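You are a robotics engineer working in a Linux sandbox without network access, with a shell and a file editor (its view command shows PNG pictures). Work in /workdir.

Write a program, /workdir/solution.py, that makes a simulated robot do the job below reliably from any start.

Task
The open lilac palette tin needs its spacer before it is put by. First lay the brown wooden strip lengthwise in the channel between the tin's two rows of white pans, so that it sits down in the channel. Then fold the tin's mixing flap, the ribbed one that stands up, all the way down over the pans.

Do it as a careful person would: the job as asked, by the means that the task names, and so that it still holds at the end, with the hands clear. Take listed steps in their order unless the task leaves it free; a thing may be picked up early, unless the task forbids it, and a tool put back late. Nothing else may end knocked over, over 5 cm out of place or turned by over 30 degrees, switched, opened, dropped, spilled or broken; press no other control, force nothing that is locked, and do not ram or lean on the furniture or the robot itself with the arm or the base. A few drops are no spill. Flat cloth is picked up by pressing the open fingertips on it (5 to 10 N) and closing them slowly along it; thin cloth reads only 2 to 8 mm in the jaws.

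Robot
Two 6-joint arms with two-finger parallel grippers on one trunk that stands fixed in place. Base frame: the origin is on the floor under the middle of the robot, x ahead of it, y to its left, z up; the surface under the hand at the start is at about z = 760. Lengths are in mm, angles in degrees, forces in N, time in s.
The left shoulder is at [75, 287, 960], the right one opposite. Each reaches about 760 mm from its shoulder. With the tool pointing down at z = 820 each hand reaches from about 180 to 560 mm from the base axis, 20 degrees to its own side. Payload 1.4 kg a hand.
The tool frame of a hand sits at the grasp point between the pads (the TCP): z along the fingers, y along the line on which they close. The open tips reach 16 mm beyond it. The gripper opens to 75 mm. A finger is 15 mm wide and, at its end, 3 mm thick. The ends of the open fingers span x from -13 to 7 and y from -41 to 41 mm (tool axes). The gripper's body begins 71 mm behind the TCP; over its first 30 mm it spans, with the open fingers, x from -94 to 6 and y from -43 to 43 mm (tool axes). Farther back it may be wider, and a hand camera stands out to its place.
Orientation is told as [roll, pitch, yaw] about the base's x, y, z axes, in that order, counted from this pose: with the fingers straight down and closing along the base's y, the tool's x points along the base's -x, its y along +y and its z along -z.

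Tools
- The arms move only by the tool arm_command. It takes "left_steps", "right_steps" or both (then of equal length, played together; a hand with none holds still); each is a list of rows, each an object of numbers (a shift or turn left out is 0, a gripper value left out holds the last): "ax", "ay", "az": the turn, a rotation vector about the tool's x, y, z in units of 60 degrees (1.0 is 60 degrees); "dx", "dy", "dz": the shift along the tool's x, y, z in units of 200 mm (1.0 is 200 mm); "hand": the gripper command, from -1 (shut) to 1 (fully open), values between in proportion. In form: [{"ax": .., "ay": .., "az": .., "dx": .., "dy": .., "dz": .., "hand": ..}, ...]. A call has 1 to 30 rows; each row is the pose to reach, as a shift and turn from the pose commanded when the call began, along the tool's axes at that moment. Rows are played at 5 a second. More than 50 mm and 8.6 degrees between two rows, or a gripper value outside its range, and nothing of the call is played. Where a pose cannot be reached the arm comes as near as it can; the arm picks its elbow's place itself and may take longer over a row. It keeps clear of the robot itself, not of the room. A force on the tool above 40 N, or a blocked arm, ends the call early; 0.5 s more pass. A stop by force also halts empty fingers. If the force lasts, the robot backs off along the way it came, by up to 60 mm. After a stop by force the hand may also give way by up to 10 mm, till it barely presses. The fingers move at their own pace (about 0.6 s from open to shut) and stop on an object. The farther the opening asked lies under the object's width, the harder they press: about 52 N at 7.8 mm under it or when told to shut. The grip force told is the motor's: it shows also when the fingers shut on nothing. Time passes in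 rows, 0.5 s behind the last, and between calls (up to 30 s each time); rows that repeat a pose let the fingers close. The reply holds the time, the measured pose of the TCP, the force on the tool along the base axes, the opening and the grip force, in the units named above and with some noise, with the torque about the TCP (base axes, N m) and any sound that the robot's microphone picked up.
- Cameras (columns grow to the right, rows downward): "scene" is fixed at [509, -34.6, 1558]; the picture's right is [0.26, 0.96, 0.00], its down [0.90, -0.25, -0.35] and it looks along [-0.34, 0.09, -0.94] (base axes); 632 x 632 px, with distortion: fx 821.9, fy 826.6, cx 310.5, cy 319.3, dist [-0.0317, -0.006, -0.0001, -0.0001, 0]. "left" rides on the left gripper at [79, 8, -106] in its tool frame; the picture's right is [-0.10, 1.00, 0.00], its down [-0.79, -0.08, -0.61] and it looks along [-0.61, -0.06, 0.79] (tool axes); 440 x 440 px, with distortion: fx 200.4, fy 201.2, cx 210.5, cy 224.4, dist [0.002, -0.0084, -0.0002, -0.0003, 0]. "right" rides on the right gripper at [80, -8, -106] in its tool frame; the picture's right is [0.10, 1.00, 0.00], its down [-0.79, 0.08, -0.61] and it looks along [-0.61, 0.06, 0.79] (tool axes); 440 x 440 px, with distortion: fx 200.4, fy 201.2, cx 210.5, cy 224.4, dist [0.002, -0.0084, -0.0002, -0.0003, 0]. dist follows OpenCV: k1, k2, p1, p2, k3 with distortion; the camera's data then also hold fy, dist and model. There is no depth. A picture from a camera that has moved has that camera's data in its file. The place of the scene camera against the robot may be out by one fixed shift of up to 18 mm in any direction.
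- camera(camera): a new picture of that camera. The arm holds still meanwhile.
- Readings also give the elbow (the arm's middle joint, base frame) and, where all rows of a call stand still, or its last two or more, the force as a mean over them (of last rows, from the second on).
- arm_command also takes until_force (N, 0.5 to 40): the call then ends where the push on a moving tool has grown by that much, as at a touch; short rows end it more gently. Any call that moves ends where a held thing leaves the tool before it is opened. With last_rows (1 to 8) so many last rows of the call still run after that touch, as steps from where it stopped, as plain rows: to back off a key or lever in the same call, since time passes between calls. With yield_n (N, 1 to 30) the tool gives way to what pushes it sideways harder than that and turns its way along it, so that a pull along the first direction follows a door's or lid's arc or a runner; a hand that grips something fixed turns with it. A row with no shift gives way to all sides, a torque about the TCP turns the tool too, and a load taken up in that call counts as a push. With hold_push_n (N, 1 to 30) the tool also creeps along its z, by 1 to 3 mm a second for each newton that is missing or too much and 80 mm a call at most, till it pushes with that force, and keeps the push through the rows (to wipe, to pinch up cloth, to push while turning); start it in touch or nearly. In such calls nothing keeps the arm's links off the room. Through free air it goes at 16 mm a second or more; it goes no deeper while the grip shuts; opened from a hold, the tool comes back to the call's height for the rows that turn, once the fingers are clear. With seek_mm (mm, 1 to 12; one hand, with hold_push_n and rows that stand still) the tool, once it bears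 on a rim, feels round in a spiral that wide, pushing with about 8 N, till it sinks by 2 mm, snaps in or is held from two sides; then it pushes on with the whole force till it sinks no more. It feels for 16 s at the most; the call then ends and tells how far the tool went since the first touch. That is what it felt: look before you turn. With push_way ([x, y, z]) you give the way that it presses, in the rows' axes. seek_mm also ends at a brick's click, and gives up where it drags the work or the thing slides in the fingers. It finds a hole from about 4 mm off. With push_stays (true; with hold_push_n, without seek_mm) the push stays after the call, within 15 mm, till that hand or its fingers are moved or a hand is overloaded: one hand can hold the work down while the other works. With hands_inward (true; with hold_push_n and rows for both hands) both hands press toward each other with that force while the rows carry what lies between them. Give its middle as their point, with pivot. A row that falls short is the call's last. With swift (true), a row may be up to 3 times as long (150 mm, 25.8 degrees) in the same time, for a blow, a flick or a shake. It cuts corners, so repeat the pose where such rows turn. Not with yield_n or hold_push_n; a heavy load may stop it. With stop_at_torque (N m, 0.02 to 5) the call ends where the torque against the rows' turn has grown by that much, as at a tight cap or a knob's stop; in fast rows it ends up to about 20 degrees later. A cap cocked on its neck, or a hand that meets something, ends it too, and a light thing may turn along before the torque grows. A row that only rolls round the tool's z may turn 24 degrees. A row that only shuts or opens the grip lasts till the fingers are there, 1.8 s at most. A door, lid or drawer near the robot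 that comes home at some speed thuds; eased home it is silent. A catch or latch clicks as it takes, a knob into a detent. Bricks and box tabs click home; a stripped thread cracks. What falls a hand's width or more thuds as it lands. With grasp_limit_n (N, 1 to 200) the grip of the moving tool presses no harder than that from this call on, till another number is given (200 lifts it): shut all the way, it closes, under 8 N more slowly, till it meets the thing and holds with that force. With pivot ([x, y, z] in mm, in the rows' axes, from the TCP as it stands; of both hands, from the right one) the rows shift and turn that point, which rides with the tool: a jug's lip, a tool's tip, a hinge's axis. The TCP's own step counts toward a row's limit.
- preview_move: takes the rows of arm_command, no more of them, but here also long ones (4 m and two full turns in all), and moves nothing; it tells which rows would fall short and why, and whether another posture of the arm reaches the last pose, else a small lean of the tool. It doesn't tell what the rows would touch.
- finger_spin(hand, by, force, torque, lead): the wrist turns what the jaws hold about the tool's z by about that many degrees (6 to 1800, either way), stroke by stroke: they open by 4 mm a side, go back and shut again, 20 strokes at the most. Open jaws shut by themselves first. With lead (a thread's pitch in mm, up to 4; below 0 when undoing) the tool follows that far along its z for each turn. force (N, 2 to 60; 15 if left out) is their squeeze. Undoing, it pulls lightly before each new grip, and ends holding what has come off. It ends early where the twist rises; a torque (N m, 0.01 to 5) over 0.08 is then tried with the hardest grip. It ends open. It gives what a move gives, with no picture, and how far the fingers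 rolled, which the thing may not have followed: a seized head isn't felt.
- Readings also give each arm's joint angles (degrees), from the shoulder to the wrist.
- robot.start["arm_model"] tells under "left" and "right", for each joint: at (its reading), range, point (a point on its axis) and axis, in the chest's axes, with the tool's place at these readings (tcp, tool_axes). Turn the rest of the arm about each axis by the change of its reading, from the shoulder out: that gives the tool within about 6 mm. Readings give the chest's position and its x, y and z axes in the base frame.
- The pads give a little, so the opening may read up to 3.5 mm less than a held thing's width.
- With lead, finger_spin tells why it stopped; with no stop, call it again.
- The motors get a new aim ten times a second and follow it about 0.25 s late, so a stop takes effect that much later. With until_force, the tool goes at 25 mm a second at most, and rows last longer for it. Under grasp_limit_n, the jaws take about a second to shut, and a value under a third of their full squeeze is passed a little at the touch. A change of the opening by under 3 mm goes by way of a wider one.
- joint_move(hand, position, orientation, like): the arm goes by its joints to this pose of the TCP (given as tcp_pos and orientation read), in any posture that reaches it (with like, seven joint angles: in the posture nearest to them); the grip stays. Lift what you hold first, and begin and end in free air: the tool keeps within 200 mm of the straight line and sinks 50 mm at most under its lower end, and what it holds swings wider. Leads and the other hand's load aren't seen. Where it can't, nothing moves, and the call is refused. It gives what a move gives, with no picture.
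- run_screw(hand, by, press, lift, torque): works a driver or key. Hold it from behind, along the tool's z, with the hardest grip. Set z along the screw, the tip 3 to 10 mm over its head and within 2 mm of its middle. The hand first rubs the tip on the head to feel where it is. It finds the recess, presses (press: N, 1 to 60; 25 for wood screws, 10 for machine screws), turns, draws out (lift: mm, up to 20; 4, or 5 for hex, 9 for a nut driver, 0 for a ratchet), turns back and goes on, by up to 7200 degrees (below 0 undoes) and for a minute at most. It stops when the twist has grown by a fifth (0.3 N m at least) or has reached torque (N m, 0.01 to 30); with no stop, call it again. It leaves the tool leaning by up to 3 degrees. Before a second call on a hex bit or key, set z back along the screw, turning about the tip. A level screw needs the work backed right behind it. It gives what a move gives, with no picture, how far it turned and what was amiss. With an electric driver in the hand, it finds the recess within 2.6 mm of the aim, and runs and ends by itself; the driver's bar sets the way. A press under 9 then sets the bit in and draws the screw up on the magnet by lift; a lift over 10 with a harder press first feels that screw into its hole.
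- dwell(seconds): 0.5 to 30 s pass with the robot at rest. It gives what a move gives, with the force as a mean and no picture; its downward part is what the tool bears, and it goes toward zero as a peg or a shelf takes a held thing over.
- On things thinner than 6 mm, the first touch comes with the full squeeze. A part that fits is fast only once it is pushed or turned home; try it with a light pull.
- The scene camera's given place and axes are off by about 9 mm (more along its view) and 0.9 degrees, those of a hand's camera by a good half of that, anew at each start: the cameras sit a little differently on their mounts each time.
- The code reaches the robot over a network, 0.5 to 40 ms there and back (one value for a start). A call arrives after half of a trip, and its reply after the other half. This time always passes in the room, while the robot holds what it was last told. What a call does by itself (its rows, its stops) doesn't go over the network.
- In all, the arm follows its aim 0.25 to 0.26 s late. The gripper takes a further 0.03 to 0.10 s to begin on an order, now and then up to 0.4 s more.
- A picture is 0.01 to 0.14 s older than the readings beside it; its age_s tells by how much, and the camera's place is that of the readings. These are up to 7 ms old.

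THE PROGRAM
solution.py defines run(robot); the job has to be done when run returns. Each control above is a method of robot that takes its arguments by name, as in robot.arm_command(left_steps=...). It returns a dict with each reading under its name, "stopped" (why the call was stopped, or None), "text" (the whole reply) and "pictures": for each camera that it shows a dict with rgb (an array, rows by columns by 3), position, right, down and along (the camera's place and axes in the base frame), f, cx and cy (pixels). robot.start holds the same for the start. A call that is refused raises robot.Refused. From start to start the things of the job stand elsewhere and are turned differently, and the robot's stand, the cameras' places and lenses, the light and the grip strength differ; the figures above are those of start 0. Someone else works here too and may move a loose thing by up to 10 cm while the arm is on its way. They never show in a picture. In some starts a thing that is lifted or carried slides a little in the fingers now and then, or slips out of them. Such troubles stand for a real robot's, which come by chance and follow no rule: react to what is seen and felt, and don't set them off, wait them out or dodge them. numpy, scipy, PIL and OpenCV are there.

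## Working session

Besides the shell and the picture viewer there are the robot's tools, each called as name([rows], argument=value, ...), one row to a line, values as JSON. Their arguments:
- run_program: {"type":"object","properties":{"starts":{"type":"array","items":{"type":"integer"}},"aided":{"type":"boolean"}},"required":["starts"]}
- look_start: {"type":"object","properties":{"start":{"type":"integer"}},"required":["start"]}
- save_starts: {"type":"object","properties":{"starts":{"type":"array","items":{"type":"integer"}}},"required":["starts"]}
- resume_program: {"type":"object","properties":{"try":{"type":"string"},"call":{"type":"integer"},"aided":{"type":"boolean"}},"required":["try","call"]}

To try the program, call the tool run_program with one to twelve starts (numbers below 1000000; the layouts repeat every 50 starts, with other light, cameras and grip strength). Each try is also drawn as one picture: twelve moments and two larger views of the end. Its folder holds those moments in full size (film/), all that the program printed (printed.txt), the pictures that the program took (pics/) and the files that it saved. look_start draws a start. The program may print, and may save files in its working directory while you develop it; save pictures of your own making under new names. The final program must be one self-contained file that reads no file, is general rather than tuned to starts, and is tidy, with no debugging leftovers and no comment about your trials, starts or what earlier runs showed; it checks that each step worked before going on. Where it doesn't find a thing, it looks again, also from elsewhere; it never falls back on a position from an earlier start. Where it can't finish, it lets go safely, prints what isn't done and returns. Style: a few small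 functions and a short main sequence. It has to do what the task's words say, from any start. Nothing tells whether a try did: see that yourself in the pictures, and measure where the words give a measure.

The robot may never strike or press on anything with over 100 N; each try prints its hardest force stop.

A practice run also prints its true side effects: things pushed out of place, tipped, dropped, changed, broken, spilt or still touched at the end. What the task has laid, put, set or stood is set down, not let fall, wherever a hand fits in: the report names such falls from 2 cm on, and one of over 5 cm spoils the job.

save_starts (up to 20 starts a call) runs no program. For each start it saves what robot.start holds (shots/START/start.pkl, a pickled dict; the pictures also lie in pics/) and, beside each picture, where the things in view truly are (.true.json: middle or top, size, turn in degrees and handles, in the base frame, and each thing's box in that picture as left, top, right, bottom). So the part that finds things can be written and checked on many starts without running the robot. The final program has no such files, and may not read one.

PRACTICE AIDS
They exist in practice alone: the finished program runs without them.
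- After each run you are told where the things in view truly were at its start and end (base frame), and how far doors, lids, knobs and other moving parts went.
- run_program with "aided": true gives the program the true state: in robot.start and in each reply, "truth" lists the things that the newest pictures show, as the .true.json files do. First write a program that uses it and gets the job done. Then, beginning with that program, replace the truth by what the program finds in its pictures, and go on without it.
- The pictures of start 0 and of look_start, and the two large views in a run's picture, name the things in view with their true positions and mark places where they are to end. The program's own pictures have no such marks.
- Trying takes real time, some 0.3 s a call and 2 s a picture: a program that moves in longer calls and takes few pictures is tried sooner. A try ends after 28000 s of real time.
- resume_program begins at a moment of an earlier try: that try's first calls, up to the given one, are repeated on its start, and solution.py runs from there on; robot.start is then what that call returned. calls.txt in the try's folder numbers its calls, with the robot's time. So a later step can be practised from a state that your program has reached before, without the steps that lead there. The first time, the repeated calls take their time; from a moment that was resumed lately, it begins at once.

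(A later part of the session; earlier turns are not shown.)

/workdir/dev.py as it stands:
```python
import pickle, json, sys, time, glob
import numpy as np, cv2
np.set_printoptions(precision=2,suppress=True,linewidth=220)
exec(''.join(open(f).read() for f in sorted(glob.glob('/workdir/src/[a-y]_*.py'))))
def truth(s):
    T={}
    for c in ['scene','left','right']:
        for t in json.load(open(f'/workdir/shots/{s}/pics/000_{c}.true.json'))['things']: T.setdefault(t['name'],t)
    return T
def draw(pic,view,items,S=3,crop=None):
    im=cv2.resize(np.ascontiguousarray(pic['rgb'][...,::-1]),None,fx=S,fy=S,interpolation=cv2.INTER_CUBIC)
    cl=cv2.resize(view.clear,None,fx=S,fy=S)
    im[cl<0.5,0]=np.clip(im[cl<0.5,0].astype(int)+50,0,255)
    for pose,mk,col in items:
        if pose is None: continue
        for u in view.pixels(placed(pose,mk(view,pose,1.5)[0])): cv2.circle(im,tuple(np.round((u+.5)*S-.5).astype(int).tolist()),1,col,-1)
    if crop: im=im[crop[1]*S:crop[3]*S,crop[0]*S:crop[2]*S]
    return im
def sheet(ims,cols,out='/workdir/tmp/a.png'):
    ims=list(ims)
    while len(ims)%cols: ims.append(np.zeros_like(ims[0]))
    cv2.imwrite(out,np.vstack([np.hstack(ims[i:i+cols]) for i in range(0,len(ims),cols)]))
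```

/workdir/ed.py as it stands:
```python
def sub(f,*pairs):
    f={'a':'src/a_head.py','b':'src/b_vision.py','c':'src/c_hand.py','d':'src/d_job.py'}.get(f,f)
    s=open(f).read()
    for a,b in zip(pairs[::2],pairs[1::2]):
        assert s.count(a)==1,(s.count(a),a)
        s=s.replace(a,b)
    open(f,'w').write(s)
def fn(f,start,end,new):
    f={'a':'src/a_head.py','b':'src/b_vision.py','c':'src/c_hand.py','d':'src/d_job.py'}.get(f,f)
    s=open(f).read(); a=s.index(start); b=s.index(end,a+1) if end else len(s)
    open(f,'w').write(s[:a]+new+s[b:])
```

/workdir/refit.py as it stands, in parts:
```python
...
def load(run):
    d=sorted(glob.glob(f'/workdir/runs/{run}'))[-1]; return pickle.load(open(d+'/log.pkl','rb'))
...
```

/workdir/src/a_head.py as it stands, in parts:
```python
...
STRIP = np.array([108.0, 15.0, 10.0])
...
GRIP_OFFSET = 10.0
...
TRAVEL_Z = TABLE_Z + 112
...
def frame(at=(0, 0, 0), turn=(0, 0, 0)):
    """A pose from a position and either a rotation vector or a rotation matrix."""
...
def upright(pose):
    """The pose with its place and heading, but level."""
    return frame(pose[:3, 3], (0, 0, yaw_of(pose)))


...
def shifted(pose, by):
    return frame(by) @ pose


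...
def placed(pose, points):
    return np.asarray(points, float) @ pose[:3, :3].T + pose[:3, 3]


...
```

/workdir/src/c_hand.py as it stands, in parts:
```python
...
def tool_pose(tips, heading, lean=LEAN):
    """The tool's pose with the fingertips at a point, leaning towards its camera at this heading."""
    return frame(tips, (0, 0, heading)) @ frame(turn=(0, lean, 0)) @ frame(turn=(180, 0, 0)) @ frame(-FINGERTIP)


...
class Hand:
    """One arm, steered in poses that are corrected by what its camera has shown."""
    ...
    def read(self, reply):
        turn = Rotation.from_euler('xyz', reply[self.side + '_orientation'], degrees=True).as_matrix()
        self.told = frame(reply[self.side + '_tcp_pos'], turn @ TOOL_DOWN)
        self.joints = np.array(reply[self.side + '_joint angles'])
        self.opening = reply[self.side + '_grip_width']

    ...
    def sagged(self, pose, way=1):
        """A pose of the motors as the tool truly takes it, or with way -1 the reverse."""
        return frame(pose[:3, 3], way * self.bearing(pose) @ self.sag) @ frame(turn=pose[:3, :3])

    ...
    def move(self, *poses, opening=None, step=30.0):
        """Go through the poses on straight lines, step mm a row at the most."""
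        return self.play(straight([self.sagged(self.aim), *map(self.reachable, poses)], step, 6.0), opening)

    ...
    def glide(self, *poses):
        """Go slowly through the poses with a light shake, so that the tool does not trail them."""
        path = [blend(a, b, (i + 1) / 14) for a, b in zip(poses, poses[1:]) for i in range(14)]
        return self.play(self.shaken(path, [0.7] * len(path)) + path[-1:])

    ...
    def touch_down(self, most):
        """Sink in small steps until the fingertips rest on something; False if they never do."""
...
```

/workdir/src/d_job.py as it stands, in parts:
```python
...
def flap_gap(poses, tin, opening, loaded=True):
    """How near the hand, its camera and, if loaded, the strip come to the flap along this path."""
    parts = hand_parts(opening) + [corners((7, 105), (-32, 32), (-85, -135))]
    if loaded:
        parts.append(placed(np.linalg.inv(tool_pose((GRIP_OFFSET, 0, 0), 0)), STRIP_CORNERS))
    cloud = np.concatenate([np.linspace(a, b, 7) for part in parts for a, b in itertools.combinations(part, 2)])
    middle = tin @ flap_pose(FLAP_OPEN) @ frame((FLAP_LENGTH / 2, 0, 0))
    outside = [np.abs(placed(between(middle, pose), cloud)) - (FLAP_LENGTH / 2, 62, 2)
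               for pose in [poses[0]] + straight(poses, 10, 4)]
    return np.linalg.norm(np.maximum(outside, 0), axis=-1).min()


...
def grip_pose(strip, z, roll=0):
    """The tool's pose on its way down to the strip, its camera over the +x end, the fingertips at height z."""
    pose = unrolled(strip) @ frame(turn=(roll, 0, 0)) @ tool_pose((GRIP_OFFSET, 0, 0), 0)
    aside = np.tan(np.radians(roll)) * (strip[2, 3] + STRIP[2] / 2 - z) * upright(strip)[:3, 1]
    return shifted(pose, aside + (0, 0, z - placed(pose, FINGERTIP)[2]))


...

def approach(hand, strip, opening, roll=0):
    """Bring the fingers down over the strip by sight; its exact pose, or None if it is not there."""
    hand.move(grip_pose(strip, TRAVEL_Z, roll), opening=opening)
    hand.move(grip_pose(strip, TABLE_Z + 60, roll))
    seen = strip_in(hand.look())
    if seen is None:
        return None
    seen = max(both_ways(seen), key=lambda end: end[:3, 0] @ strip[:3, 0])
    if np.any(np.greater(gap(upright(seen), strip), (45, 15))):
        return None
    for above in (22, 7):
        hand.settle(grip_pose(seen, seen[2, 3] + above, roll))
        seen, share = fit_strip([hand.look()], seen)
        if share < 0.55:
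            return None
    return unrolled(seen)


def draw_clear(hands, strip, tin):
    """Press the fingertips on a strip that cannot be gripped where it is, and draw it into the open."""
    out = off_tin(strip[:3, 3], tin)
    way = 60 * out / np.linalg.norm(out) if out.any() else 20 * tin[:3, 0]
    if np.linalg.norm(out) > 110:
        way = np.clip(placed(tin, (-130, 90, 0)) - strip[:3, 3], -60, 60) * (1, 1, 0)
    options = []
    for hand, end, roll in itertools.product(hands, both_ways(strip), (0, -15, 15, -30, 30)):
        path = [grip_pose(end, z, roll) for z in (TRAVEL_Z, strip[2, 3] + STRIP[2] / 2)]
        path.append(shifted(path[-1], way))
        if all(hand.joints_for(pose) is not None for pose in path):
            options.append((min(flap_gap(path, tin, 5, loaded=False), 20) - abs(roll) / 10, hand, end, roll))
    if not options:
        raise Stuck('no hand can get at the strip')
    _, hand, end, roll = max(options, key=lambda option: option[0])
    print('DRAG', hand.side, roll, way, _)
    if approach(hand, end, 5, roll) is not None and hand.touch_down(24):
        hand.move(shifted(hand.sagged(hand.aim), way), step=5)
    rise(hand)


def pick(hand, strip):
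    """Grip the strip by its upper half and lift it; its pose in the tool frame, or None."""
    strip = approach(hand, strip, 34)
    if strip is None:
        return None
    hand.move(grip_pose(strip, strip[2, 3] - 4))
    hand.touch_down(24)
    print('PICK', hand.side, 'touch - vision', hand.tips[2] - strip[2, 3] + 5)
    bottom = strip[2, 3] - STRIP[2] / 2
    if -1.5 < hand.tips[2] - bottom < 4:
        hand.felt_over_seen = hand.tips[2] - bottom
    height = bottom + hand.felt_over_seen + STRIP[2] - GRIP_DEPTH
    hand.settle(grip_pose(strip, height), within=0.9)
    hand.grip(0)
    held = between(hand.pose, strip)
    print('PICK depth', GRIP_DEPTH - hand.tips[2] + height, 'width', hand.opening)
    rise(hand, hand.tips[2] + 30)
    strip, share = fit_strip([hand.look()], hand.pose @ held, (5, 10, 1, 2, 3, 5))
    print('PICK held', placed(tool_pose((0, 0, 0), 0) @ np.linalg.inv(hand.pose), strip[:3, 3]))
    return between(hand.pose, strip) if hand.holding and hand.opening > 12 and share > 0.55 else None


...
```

```bash
cd /workdir; python3 sm.py 018
```

```text
start3 [181.1s] PICK l 1.7 d4.1 w13.5 held@23 [-10.9 0.6 -3.3](368 84 791 y150) PICK r 2.1 d4.5 w13.6 held@60 [-9.9 -0.2 -2.4](334 -79 789 y88) ROLL 12 s(-4.8,24.9) s(-0.6,3.9) s(-3.3,6.7) s(-0.8,8.9) s(-2.1,8.3) s(-0.4,-6.2) s(-0.1,-5.9) WOOD 1.00 TOP@95 x-1 0.8 sv8 {[102]['heard: thud']} FLAP 2.5 wood 0.0 lilac 0.7 Done:
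start7 [115.0s] PICK r 2.4 d5.9 w13.9 held@24 [-10.1 -0. -1.7](332 109 794 y175) ROLL 12 s(1.3,18.1) s(-2.2,8.2) s(-0.1,-5.5) s(0.1,-5.5) WOOD 1.00 TOP@54 x1 0.8 sv5 {[60]['heard: thud']} FLAP 2.1 wood 0.0 lilac 0.8 Done:
start8 [163.8s] PICK l 3.0 d4.8 w13.7 held@23 [-10.1 0.5 -3.2](399 72 789 y-52) PICK r 1.5 d3.8 w13.8 held@64 [-9.2 -0.7 -2.4](327 -74 789 y-90) ROLL 12 s(-1.6,21.9) s(-2.1,3.4) s(-0.1,-6.1) s(0.0,-5.5) WOOD 1.00 TOP@94 x4 1.5 sv7 {[101]['heard: thud']} FLAP 2.8 wood 0.0 lilac 0.9 Done:
start9 [120.9s] PICK r 3.1 d4.7 w13.6 held@24 [-10.3 -0.4 -3.4](380 107 794 y-4) ROLL 12 s(-0.5,14.9) s(-2.8,4.8) s(-2.6,7.2) s(-0.8,-7.0) s(-0.6,-5.0) WOOD 0.99 TOP@56 x2 -0.3 sv6 {[63]['heard: thud']} FLAP 2.2 wood 0.0 lilac 0.7 Done:
```

```bash
cd /workdir && sed -n 52,62p runs/017_start3/calls.txt | cut -c1-150; mkdir -p x; cat > mkresume.py <<'E'
"""mkresume.py start : dev-only shim so that Hand can be built at a resumed moment"""
import sys,pickle,numpy as np
from dev import *
class R: pass
r=R(); r.start=pickle.load(open(f'shots/{sys.argv[1]}/start.pkl','rb'))
M={s:Hand(r,s).mount.tolist() for s in('left','right')}
open('x/resume.py','w').write(f'''
_M={M}
_A={ {s:{k:np.array(v).tolist() for k,v in r.start['arm_model'][s].items()} for s in('left','right')} }
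def _hi(self, robot, side):
    self.robot, self.side = robot, side
    self.model = {{k: np.array(v) for k, v in _A[side].items()}}
    self.chest = frame({list(r.start['chest position'])}, np.transpose({np.array(r.start['chest axes']).tolist()}))
    self.sag = np.zeros(3); self.shut = False; self.felt_over_seen = 1.5
    self.read(robot.start); self.aim = self.told; self.mount = np.array(_M[side])
Hand.__init__ = _hi
''')
E
python3 mkresume.py 3; cat build.sh; sh build.sh x/resume.py
```

```text
52 71.8 s camera
53 78.0 s arm_command
54 78.0 s camera
55 79.8 s arm_command
56 82.5 s arm_command
57 82.5 s camera
58 86.0 s arm_command
59 86.0 s camera
60 86.5 s camera
61 89.3 s arm_command
62 89.3 s camera
cat src/[a-d]_*.py $1 src/z_debug.py > solution.py; python3 -c "import ast;ast.parse(open('solution.py').read())"; python3 -m pyflakes solution.py 2>/dev/null | head
```

resume_program(try="runs/017_start3", call=56, aided=true)

```text
start 3: the program ran to its end; ended at 412 s after 150 calls; force stops 0; side effects: none; picture: runs/019_start3/film.png
truly, at the start (base frame, mm): wooden strip middle [370.0, 84.0, 765.0], turned 149.0 degrees; pan rack channel top [459.0, -105.0, 765.0], turned -90.0 degrees; mixing flap middle [419.0, -105.0, 809.0], turned to 100.0 degrees (shut 0.0, open 184.0); half pan middle [440.0, -155.0, 770.0], turned -90.0 degrees; half pan middle [440.0, -138.0, 770.0], turned -90.0 degrees; half pan middle [440.0, -122.0, 770.0], turned -90.0 degrees; half pan middle [440.0, -105.0, 770.0], turned -90.0 degrees; half pan middle [440.0, -88.0, 770.0], turned -90.0 degrees; half pan middle [440.0, -72.0, 770.0], turned -90.0 degrees; palette tin middle [459.0, -105.0, 769.0], turned -90.0 degrees; pan rack middle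 [459.0, -105.0, 768.0], turned -90.0 degrees; half pan middle [440.0, -55.0, 770.0], turned -90.0 degrees; half pan middle [477.0, -155.0, 770.0], turned -90.0 degrees; half pan middle [477.0, -138.0, 770.0], turned -90.0 degrees; half pan middle [477.0, -122.0, 770.0], turned -90.0 degrees; half pan middle [477.0, -105.0, 770.0], turned -90.0 degrees
truly, at the end (base frame, mm): wooden strip middle [461.0, -104.0, 770.0], turned 89.0 degrees; pan rack channel top [461.0, -105.0, 765.0], turned -91.0 degrees; mixing flap middle [461.0, -105.0, 777.0], turned to -0.0 degrees (shut 0.0, open 184.0); steel ruler middle [460.0, 440.0, 761.0], turned -89.0 degrees; pencil middle [505.0, 419.0, 763.0], turned -93.0 degrees; paint tube middle [602.0, -383.0, 769.0], turned -89.0 degrees; paint tube middle [600.0, -324.0, 769.0], turned -87.0 degrees; paint tube middle [604.0, -356.0, 769.0], turned -90.0 degrees; eraser middle [515.0, 570.0, 766.0], turned -65.0 degrees; half pan middle [479.0, -122.0, 770.0], turned -91.0 degrees; paint tube middle [607.0, -408.0, 769.0], turned -86.0 degrees; paint tube middle [602.0, -439.0, 769.0], turned -91.0 degrees; watercolour paper sheet middle [595.0, 400.0, 760.0]; palette tin middle [461.0, -105.0, 769.0], turned -91.0 degrees; pan rack middle [461.0, -105.0, 768.0], turned -91.0 degrees; paint tube middle [603.0, -463.0, 769.0], turned -86.0 degrees
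truly, parts that move: mixing flap turns from 0 (shut) to 184 (open) degrees: 100 at the start, -0 to 100.1 on the way, -0 at the end; palette lid turns from 0 (shut) to 180 (open) degrees: 180 at the start, 180 to 180 on the way, 180 at the end; pan rack spring tab turns from -5 (shut) to 12 (open) degrees: -1.3 at the start, -1.3 to -1.3 on the way, -1.3 at the end; pan rack spring tab turns from -5 (shut) to 12 (open) degrees: -1.3 at the start, -1.3 to -1.3 on the way, -1.3 at the end; pan rack spring tab turns from -5 (shut) to 12 (open) degrees: -1.3 at the start, -1.3 to -1.3 on the way, -1.3 at the end; pan rack spring tab turns from -5 (shut) to 12 (open) degrees: -1.3 at the start, -1.3 to -1.3 on the way, -1.3 at the end; pan rack spring tab turns from -5 (shut) to 12 (open) degrees: -1.3 at the start, -1.3 to -1.3 on the way, -1.3 at the end; pan rack spring tab turns from -5 (shut) to 12 (open) degrees: -1.3 at the start, -1.3 to -1.3 on the way, -1.3 at the end
Done: the strip lies in the channel and the flap is down.
```

```bash
cd /workdir; python3 sm.py 019; grep -v "fit " runs/019_start3/trace.txt | sed 's/, (\[[^]]*\], None, None, [0-9.]*)//' | sed -n 1,42p | cut -c1-130
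```

```text
start3 [412.1s] DRAG left -30 [-60. -1.5 0. ] 16.4 <19:str 0.00> <28:str 0.59> DRAG right 30 [-60. -1.3 0. ] 5.1 DRAG left -15 [-60. -0.4 0. ] 18.5 PICK r 1.8 d4.0 w13.4 held@101 [-9.6 -0.3 -2.6](304 -63 791 y84) ROLL 12 s(-5.6,24.9) s(0.3,4.9) s(-4.0,5.6) s(-3.1,7.3) s(-0.1,-6.3) s(-0.1,-6.1) WOOD 1.00 TOP@134 x-0 0.9 sv8 {[142]['heard: thud']} FLAP 2.4 wood 0.0 lilac 0.7 Done:
   [1] picture scene [([397.0, -81.0, 765.0], 91.0, 0, None)]
   [2] r 86.0 [459.9, -196.3, 891.1] [0.3, -25.3, 89.0] F [-8.1, -1.5, -1.2] w 74.6  
   [3] picture right [([397.0, -81.0, 765.0], 91.0, 0, None)]
   [4] picture right [([397.0, -81.0, 765.0], 91.0, 0, None)]
WOOD 0.0
   [5] r 89.4 [307.3, -368.2, 952.3] [2.6, -8.7, 29.5] F [3.3, -0.6, 0.3] w 74.6  
   [6] picture scene [([397.0, -81.0, 765.0], 91.0, 0, None)]
DRAG left -30 [-60.   -1.5   0. ] 16.448084440308868
   [7] l 94.0 [321.9, -60.4, 885.2] [31.8, -22.3, -100.8] F [-3.1, 7.4, 0.0] w 5.1  
   [8] l 95.1 [351.7, -64.6, 838.0] [32.6, -22.7, -101.2] F [0.2, 0.2, 2.1] w 5.1  
   [9] picture left [([397.0, -81.0, 765.0], 91.0, 0, None)]
   [10] l 101.6 [370.7, -81.9, 789.9] [32.3, -22.2, -95.5] F [-1.5, 2.3, 0.8] w 5.1  
   [11] l 107.0 [371.4, -83.6, 791.8] [32.3, -22.1, -95.3] F [-2.5, 2.0, 1.7] w 5.1  
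SETTLED 2 1.7001592673916548
   [12] picture left [([397.0, -81.0, 765.0], 91.0, 0, None)]
   [13] l 112.8 [384.5, -83.1, 790.9] [34.5, -24.0, -95.6] F [0.7, -0.3, 1.6] w 5.3  
   [14] l 118.1 [380.2, -81.9, 788.7] [33.5, -23.4, -95.3] F [-1.2, -0.3, 2.6] w 5.5  
   [15] l 123.5 [381.2, -81.7, 788.2] [33.5, -23.7, -95.5] F [-1.7, -0.4, 4.7] w 5.5  
   [16] l 128.8 [381.0, -81.1, 787.3] [33.7, -23.7, -95.5] F [-0.6, -0.4, 3.9] w 5.5  
   [17] l 134.2 [377.6, -75.7, 779.9] [32.2, -22.3, -94.6] F [-2.1, -0.3, 3.3] w 5.5  
   [18] l 139.5 [378.0, -75.6, 780.2] [32.1, -22.5, -94.7] F [-1.9, 0.1, 3.2] w 5.5  
SETTLED 6 3.133251299971448
   [19] picture left [([409.0, -79.0, 765.0], 90.0, 0, None)]
   [20] l 141.5 [376.0, -65.6, 866.0] [29.8, -19.9, -93.6] F [-2.2, 3.1, -3.6] w 5.5  
   [21] l 142.4 [377.2, -68.2, 885.4] [29.7, -19.8, -93.6] F [-0.2, 0.2, -3.1] w 5.5  
   [22] l 146.2 [302.2, 371.2, 954.4] [1.0, -7.5, -29.8] F [-6.0, -2.5, -3.4] w 5.5  
   [23] picture scene [([409.0, -79.0, 765.0], 90.0, 0, None)]
   [24] r 149.8 [462.3, -195.6, 889.9] [3.5, -25.6, 87.4] F [-8.3, -1.4, -1.6] w 74.6  
   [25] picture right [([409.0, -79.0, 765.0], 90.0, 0, None)]
   [26] picture right [([409.0, -79.0, 765.0], 90.0, 0, None)]
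WOOD 0.0
   [27] r 153.0 [305.0, -367.8, 949.5] [2.9, -8.4, 29.5] F [3.6, -0.8, 1.0] w 74.6  
   [28] picture scene [([409.0, -79.0, 765.0], 90.0, 0, None)]
DRAG right 30 [-60.   -1.3   0. ] 5.143717916997167
   [29] r 156.9 [336.7, -92.2, 888.2] [-28.6, -22.4, 102.7] F [1.0, 1.0, 1.4] w 3.9  
   [30] r 158.0 [367.8, -89.8, 835.9] [-29.1, -21.9, 102.8] F [-0.6, 1.4, 1.9] w 3.9  
   [31] picture right [([409.0, -79.0, 765.0], 90.0, 0, None)]
   [32] r 164.4 [399.2, -97.4, 784.7] [-28.4, -22.0, 103.1] F [0.0, -1.2, -0.6] w 3.9  
   [33] r 169.8 [399.2, -95.7, 789.3] [-29.1, -22.1, 103.5] F [-0.7, -0.1, 0.3] w 3.9  
SETTLED 2 0.28220900646965674
   [34] picture right [([409.0, -79.0, 765.0], 90.0, 0, None)]
   [35] r 175.6 [409.3, -91.0, 778.4] [-30.3, -22.2, 103.8] F [-1.8, -0.5, 2.2] w 3.9  
```

```bash
cd /workdir && sed 's/, (\[[^]]*\], None, None, [0-9.]*)//' runs/019_start3/trace.txt | awk '/\[9\]/,/\[19\]/' | grep "fit\|pict" ; sed 's/, (\[[^]]*\], None, None, [0-9.]*)//' runs/019_start3/trace.txt | awk '/\[31\]/,/\[76\]/' | cut -c1-120 | grep -v "tin_marks" | head -70; python3 show.py 1 3 '019_start3:9,12,19,31,34,36'
```

```text
   [9] picture left [([397.0, -81.0, 765.0], 91.0, 0, None)]
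      fit strip_marks [392.3 -96.4 757.2] [-0.3  0.2 98.1] 0.70
   [12] picture left [([397.0, -81.0, 765.0], 91.0, 0, None)]
      fit strip_marks [391.1 -89.  762. ] [-0.2  0.6 98.8] 0.91
   [19] picture left [([409.0, -79.0, 765.0], 90.0, 0, None)]
   [31] picture right [([409.0, -79.0, 765.0], 90.0, 0, None)]
      fit strip_marks [417.1 -82.7 752.7] [-0.1  0.4 91.3] 0.99
   [32] r 164.4 [399.2, -97.4, 784.7] [-28.4, -22.0, 103.1] F [0.0, -1.2, -0.6] w 3.9  
   [33] r 169.8 [399.2, -95.7, 789.3] [-29.1, -22.1, 103.5] F [-0.7, -0.1, 0.3] w 3.9  
SETTLED 2 0.28220900646965674
   [34] picture right [([409.0, -79.0, 765.0], 90.0, 0, None)]
      fit strip_marks [414.7 -79.3 752.7] [  0.2  -0.5 -88.9] 0.93
   [35] r 175.6 [409.3, -91.0, 778.4] [-30.3, -22.2, 103.8] F [-1.8, -0.5, 2.2] w 3.9  
   [36] r 181.0 [409.3, -88.2, 778.1] [-30.2, -22.5, 103.8] F [0.5, 0.1, 2.0] w 3.8  
   [37] r 186.3 [409.9, -89.7, 777.8] [-30.7, -22.1, 104.2] F [0.2, 0.1, 2.3] w 3.8  
   [38] r 191.7 [409.0, -88.1, 777.6] [-30.6, -22.4, 104.1] F [-0.3, -0.6, 2.6] w 3.8  
   [39] r 197.0 [408.8, -87.9, 777.6] [-30.4, -22.5, 104.2] F [2.2, 0.3, 2.7] w 3.8  
   [40] r 202.4 [408.6, -90.2, 777.8] [-30.0, -22.2, 103.7] F [1.5, 1.4, 2.9] w 4.0  
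SETTLED 6 3.7273003913909406
   [41] picture right [([412.0, -74.0, 765.0], 88.0, 0, None)]
      fit strip_marks [417.  -75.6 753.4] [  0.3  -0.4 -91.2] 0.97
   [42] r 203.4 [408.7, -89.7, 777.7] [-30.1, -22.3, 103.8] F [-0.4, -0.4, 6.6] w 3.6  
   [43] r 204.1 [410.3, -88.3, 777.2] [-30.9, -22.5, 104.1] F [-3.7, -1.6, 8.6] w 3.6  
   [44] r 204.8 [414.6, -86.8, 776.5] [-32.2, -22.8, 104.5] F [-3.5, -3.3, 9.9] w 3.6  
   [45] r 208.0 [363.4, -85.1, 776.9] [-33.9, -22.8, 104.7] F [2.7, 1.2, 0.1] w 3.6  
   [46] r 209.9 [353.4, -93.2, 870.0] [-29.5, -21.7, 103.0] F [0.1, 1.1, -3.7] w 4.1  
   [47] r 210.6 [356.5, -91.7, 886.2] [-29.6, -21.7, 103.0] F [-0.8, -0.3, -3.2] w 4.1  
   [48] r 213.9 [293.3, -368.3, 953.6] [3.1, -5.4, 29.2] F [-0.3, 0.2, -1.0] w 4.1  
   [49] picture scene [([359.0, -73.0, 765.0], 84.0, 0, None)]
   [50] r 217.3 [451.6, -199.5, 879.3] [6.7, -23.8, 85.3] F [-5.3, -1.4, 1.1] w 75.0  
   [51] picture right [([359.0, -73.0, 765.0], 84.0, 0, None)]
   [52] picture right [([359.0, -73.0, 765.0], 84.0, 0, None)]
WOOD 0.0
   [53] r 218.8 [443.1, -203.5, 879.7] [9.8, -22.3, 84.0] F [-7.4, -1.0, -1.4] w 75.0  
   [54] r 219.5 [443.8, -204.9, 886.8] [10.0, -22.2, 83.7] F [-2.0, -0.1, -1.5] w 75.0  
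   [55] r 222.2 [299.0, -371.6, 953.6] [3.2, -5.9, 29.8] F [3.6, -0.3, 1.5] w 75.0  
   [56] picture scene [([359.0, -73.0, 765.0], 84.0, 0, None)]
      fit strip_marks [ 386.  -101.2  758. ] [ 1.2  0.1 83.6] 0.96
DRAG left -15 [-60.   -0.4   0. ] 18.5
   [57] l 226.6 [319.9, -46.1, 877.5] [14.3, -23.4, -100.0] F [-4.4, 6.6, -0.4] w 5.5  
   [58] l 227.5 [335.3, -50.3, 832.4] [15.0, -24.0, -100.6] F [0.0, -0.2, 2.0] w 5.5  
   [59] picture left [([359.0, -73.0, 765.0], 84.0, 0, None)]
      fit strip_marks [349.8 -83.4 766.6] [ 0.4  0.5 89.8] 1.00
   [60] l 233.6 [336.7, -61.7, 791.5] [14.3, -23.8, -96.1] F [0.3, 0.0, -0.2] w 5.5  
   [61] l 239.1 [341.5, -69.1, 802.6] [16.3, -25.2, -97.1] F [0.2, 1.5, 0.1] w 5.5  
SETTLED 2 1.8989002332573364
   [62] picture left [([359.0, -72.0, 765.0], 84.0, 0, None)]
      fit strip_marks [349.2 -83.3 764.7] [ 0.5  0.8 89.8] 1.00
   [63] l 244.9 [347.2, -74.3, 793.5] [18.1, -26.5, -97.9] F [1.0, -2.0, 1.7] w 5.5  
   [64] l 250.3 [348.3, -75.8, 793.0] [17.8, -26.9, -98.1] F [-0.4, 0.3, 2.5] w 5.5  
   [65] l 255.7 [347.8, -74.3, 792.5] [17.6, -26.3, -97.7] F [0.7, -1.2, 4.4] w 5.4  
   [66] l 261.0 [347.1, -74.7, 792.2] [17.7, -26.7, -97.9] F [1.1, -1.4, 5.3] w 5.4  
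   [67] l 266.3 [347.6, -74.1, 792.0] [17.7, -26.7, -98.1] F [-2.0, 1.4, 4.9] w 5.4  
   [68] l 271.7 [346.9, -75.1, 791.8] [17.5, -26.4, -97.6] F [0.0, -0.6, 7.2] w 5.4  
SETTLED 6 4.216486742593133
   [69] picture left [([360.0, -73.0, 765.0], 84.0, 0, None)]
      fit strip_marks [349.  -83.  764.3] [ 0.7  1.1 89.3] 1.00
   [70] l 272.7 [346.7, -75.3, 791.5] [17.5, -26.5, -97.7] F [0.9, -1.8, 8.1] w 5.4  
   [71] l 273.6 [346.4, -75.5, 790.9] [17.7, -26.7, -97.8] F [-1.0, 2.1, 10.8] w 5.4  
   [72] l 274.4 [347.2, -74.8, 790.6] [17.8, -26.7, -97.7] F [-0.9, 2.2, 10.8] w 5.4  
   [73] l 277.3 [302.4, -80.5, 791.1] [21.4, -27.5, -98.2] F [3.5, -0.5, 6.5] w 4.9  
   [74] l 279.0 [290.1, -65.4, 857.3] [15.4, -23.0, -95.8] F [-1.1, -0.8, -2.2] w 5.4  
   [75] l 280.0 [292.7, -68.8, 889.4] [15.5, -23.1, -95.7] F [-0.7, 0.8, -2.4] w 5.4  
   [76] l 283.7 [296.8, 370.3, 962.4] [1.5, -4.8, -30.3] F [-4.3, -2.2, -3.2] w 5.4  Traceback (most recent call last):
  File "/workdir/show.py", line 14, in <module>
    p=list(L[c][2]['pictures'].values())[0]; k=sc*440/p['rgb'].shape[0]
      ~~~~~~~~~~~~~~~~~~~~~~~~~~~~~~~~~~^^^
IndexError: list index out of range
```

```bash
cd /workdir && python3 - <<'E'
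from ed import *
sub('d',"tool_pose((GRIP_OFFSET, 0, 0), 0)\n    aside = np.tan(np.radians(roll)) * (strip[2, 3] + STRIP[2] / 2 - z) * upright(strip)[:3, 1]",
"tool_pose((GRIP_OFFSET, roll / 8, 0), 0)\n    aside = np.tan(np.radians(roll)) * min(strip[2, 3] + 20 - z, 0) * upright(strip)[:3, 1]",
"def approach(hand, strip, opening, roll=0):","def approach(hand, strip, opening, heights, roll=0):",
"for above in (22, 7):","for above in heights:",
"approach(hand, strip, 34)","approach(hand, strip, 34, (22, 7))",
"    way = 60 * out / np.linalg.norm(out) if out.any() else 20 * tin[:3, 0]\n    if np.linalg.norm(out) > 110:\n        way = np.clip(placed(tin, (-130, 90, 0)) - strip[:3, 3], -60, 60) * (1, 1, 0)\n",
"""    far = np.linalg.norm(out)
    way = out / far * np.clip(115 - far, 40, 90) if far > 0 else 25 * tin[:3, 0]
    if far > 110:
        way = np.clip(placed(tin, (-130, 90, 0)) - strip[:3, 3], -60, 60) * (1, 1, 0)
""",
"for z in (TRAVEL_Z, strip[2, 3] + STRIP[2] / 2)]","for z in (TRAVEL_Z, strip[2, 3] + 20, strip[2, 3] + 5)]",
"""    if approach(hand, end, 5, roll) is not None and hand.touch_down(24):
        hand.move(shifted(hand.sagged(hand.aim), way), step=5)
""","""    end = approach(hand, end, 3, (34, 20), roll)
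    if end is not None:
        hand.glide(hand.sagged(hand.aim), grip_pose(end, end[2, 3] + 8, roll))
        if hand.touch_down(32):
            hand.move(shifted(hand.sagged(hand.aim), way), step=5)
""")
E
sh build.sh x/resume.py
```

```text
(no output)
```

resume_program(try="runs/017_start3", call=56, aided=true)

```text
start 3: the program ran to its end; ended at 243 s after 89 calls; force stops 0; side effects: none; picture: runs/020_start3/film.png
truly, at the start (base frame, mm): wooden strip middle [370.0, 84.0, 765.0], turned 149.0 degrees; pan rack channel top [459.0, -105.0, 765.0], turned -90.0 degrees; mixing flap middle [419.0, -105.0, 809.0], turned to 100.0 degrees (shut 0.0, open 184.0); half pan middle [440.0, -155.0, 770.0], turned -90.0 degrees; half pan middle [440.0, -138.0, 770.0], turned -90.0 degrees; half pan middle [440.0, -122.0, 770.0], turned -90.0 degrees; half pan middle [440.0, -105.0, 770.0], turned -90.0 degrees; half pan middle [440.0, -88.0, 770.0], turned -90.0 degrees; half pan middle [440.0, -72.0, 770.0], turned -90.0 degrees; palette tin middle [459.0, -105.0, 769.0], turned -90.0 degrees; pan rack middle [459.0, -105.0, 768.0], turned -90.0 degrees; half pan middle [440.0, -55.0, 770.0], turned -90.0 degrees; half pan middle [477.0, -155.0, 770.0], turned -90.0 degrees; half pan middle [477.0, -138.0, 770.0], turned -90.0 degrees; half pan middle [477.0, -122.0, 770.0], turned -90.0 degrees; half pan middle [477.0, -105.0, 770.0], turned -90.0 degrees
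truly, at the end (base frame, mm): wooden strip middle [459.0, -107.0, 770.0], turned 90.0 degrees; pan rack channel top [460.0, -106.0, 765.0], turned -90.0 degrees; mixing flap middle [459.0, -105.0, 777.0], turned to -0.0 degrees (shut 0.0, open 184.0); steel ruler middle [460.0, 440.0, 761.0], turned -89.0 degrees; pencil middle [505.0, 419.0, 763.0], turned -93.0 degrees; eraser middle [515.0, 570.0, 766.0], turned -65.0 degrees; paint tube middle [602.0, -383.0, 769.0], turned -89.0 degrees; paint tube middle [600.0, -324.0, 769.0], turned -87.0 degrees; watercolour paper sheet middle [595.0, 400.0, 760.0]; paint tube middle [604.0, -356.0, 769.0], turned -90.0 degrees; half pan middle [478.0, -123.0, 770.0], turned -90.0 degrees; paint tube middle [607.0, -408.0, 769.0], turned -86.0 degrees; paint tube middle [602.0, -439.0, 769.0], turned -91.0 degrees; palette tin middle [459.0, -105.0, 769.0], turned -90.0 degrees; pan rack middle [460.0, -106.0, 768.0], turned -90.0 degrees; paint tube middle [603.0, -463.0, 769.0], turned -86.0 degrees
truly, parts that move: mixing flap turns from 0 (shut) to 184 (open) degrees: 100 at the start, -0 to 100.1 on the way, -0 at the end; palette lid turns from 0 (shut) to 180 (open) degrees: 180 at the start, 180 to 180 on the way, 180 at the end; pan rack spring tab turns from -5 (shut) to 12 (open) degrees: -1.3 at the start, -1.3 to -1.3 on the way, -1.3 at the end; pan rack spring tab turns from -5 (shut) to 12 (open) degrees: -1.3 at the start, -1.3 to -1.3 on the way, -1.3 at the end; pan rack spring tab turns from -5 (shut) to 12 (open) degrees: -1.3 at the start, -1.3 to -1.3 on the way, -1.3 at the end; pan rack spring tab turns from -5 (shut) to 12 (open) degrees: -1.3 at the start, -1.3 to -1.3 on the way, -1.3 at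 the end; pan rack spring tab turns from -5 (shut) to 12 (open) degrees: -1.3 at the start, -1.3 to -1.3 on the way, -1.3 at the end; pan rack spring tab turns from -5 (shut) to 12 (open) degrees: -1.3 at the start, -1.3 to -1.3 on the way, -1.3 at the end
Done: the strip lies in the channel and the flap is down.
```

```bash
cd /workdir; python3 sm.py 020; grep -v "tin_marks" runs/020_start3/trace.txt | sed 's/, (\[[^]]*\], None, None, [0-9.]*)//' | sed -n 8,36p | cut -c1-120
```

```text
start3 [243.3s] DRAG left -30 [-87.8 -1.7 0. ] 11.7 PICK r 2.6 d4.4 w13.5 held@43 [-9.1 -0.3 -2.9](330 -83 792 y91) ROLL 12 s(-6.1,24.5) s(-1.0,2.3) s(-2.0,9.3) s(-0.3,-6.5) s(-0.2,-5.9) WOOD 1.00 TOP@74 x-2 0.3 sv9 FLAP 2.6 wood 0.0 lilac 0.7 Done:
      fit strip_marks [ 424.1 -109.6  757.2] [ 1.1  0.1 90.6] 0.95
DRAG left -30 [-87.8  -1.7   0. ] 11.713574327709935
   [7] l 94.2 [333.3, -61.2, 885.3] [31.8, -22.2, -101.0] F [-2.7, 4.3, 1.7] w 3.5  
   [8] l 95.4 [363.5, -64.1, 837.7] [32.8, -22.4, -101.4] F [-1.5, 2.2, 2.8] w 3.5  
   [9] picture left [([397.0, -81.0, 765.0], 91.0, 0, None)]
      fit strip_marks [391.6 -96.6 758.4] [-0.3  0.7 97.1] 0.96
   [10] l 101.4 [375.1, -80.4, 802.5] [32.3, -22.5, -96.5] F [-1.9, 2.6, 0.0] w 3.5  
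   [11] l 106.8 [376.1, -86.3, 807.2] [33.0, -22.9, -96.7] F [1.5, -1.8, -1.0] w 3.5  
SETTLED 2 0.5509043542554082
   [12] picture left [([397.0, -81.0, 765.0], 91.0, 0, None)]
      fit strip_marks [391.9 -95.8 756.5] [-0.4  0.7 97.8] 0.82
   [13] l 112.6 [386.2, -85.4, 791.9] [33.0, -23.3, -96.0] F [0.4, 0.2, -0.3] w 3.5  
   [14] picture left [([399.0, -81.0, 765.0], 91.0, 0, None)]
      fit strip_marks [392.  -91.3 761.9] [-0.3  0.8 97.7] 0.77
   [15] l 116.4 [388.5, -84.8, 790.8] [34.1, -23.9, -96.4] F [0.4, 0.2, 2.2] w 3.5  
   [16] l 117.3 [388.6, -85.3, 790.8] [34.3, -24.1, -96.6] F [-0.9, 1.4, 1.3] w 3.5  
   [17] l 118.0 [389.9, -86.2, 790.2] [34.7, -24.4, -96.6] F [-0.9, 2.0, 4.4] w 3.5  
   [18] l 122.1 [311.6, -89.5, 789.2] [36.4, -24.6, -96.7] F [2.4, -3.2, 0.0] w 3.2  
   [19] l 123.8 [311.0, -87.0, 878.4] [35.6, -24.0, -96.0] F [-0.4, 0.2, -3.2] w 3.4  
   [20] l 124.6 [311.1, -86.2, 886.2] [35.6, -24.0, -96.0] F [0.4, 0.5, -5.0] w 3.4  
   [21] l 128.3 [299.2, 368.6, 951.2] [0.3, -9.8, -29.7] F [-3.2, -1.5, -2.8] w 3.4  
   [22] picture scene [([332.0, -82.0, 765.0], 91.0, 0, None)]
   [23] r 131.7 [460.6, -195.4, 887.8] [3.6, -25.5, 87.4] F [-7.5, -1.4, -1.9] w 74.6  
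   [24] picture right [([332.0, -82.0, 765.0], 91.0, 0, None)]
   [25] picture right [([332.0, -82.0, 765.0], 91.0, 0, None)]
WOOD 0.0
   [26] r 135.1 [307.6, -366.9, 952.0] [2.9, -8.6, 29.5] F [5.0, 0.4, 0.8] w 74.6  
   [27] picture scene [([332.0, -82.0, 765.0], 91.0, 0, None)]
      fit strip_marks [ 359.  -110.3  757.5] [ 1.2  0.1 91.2] 0.95
```

```bash
cd /workdir && sh build.sh
```

```text
(no output)
```

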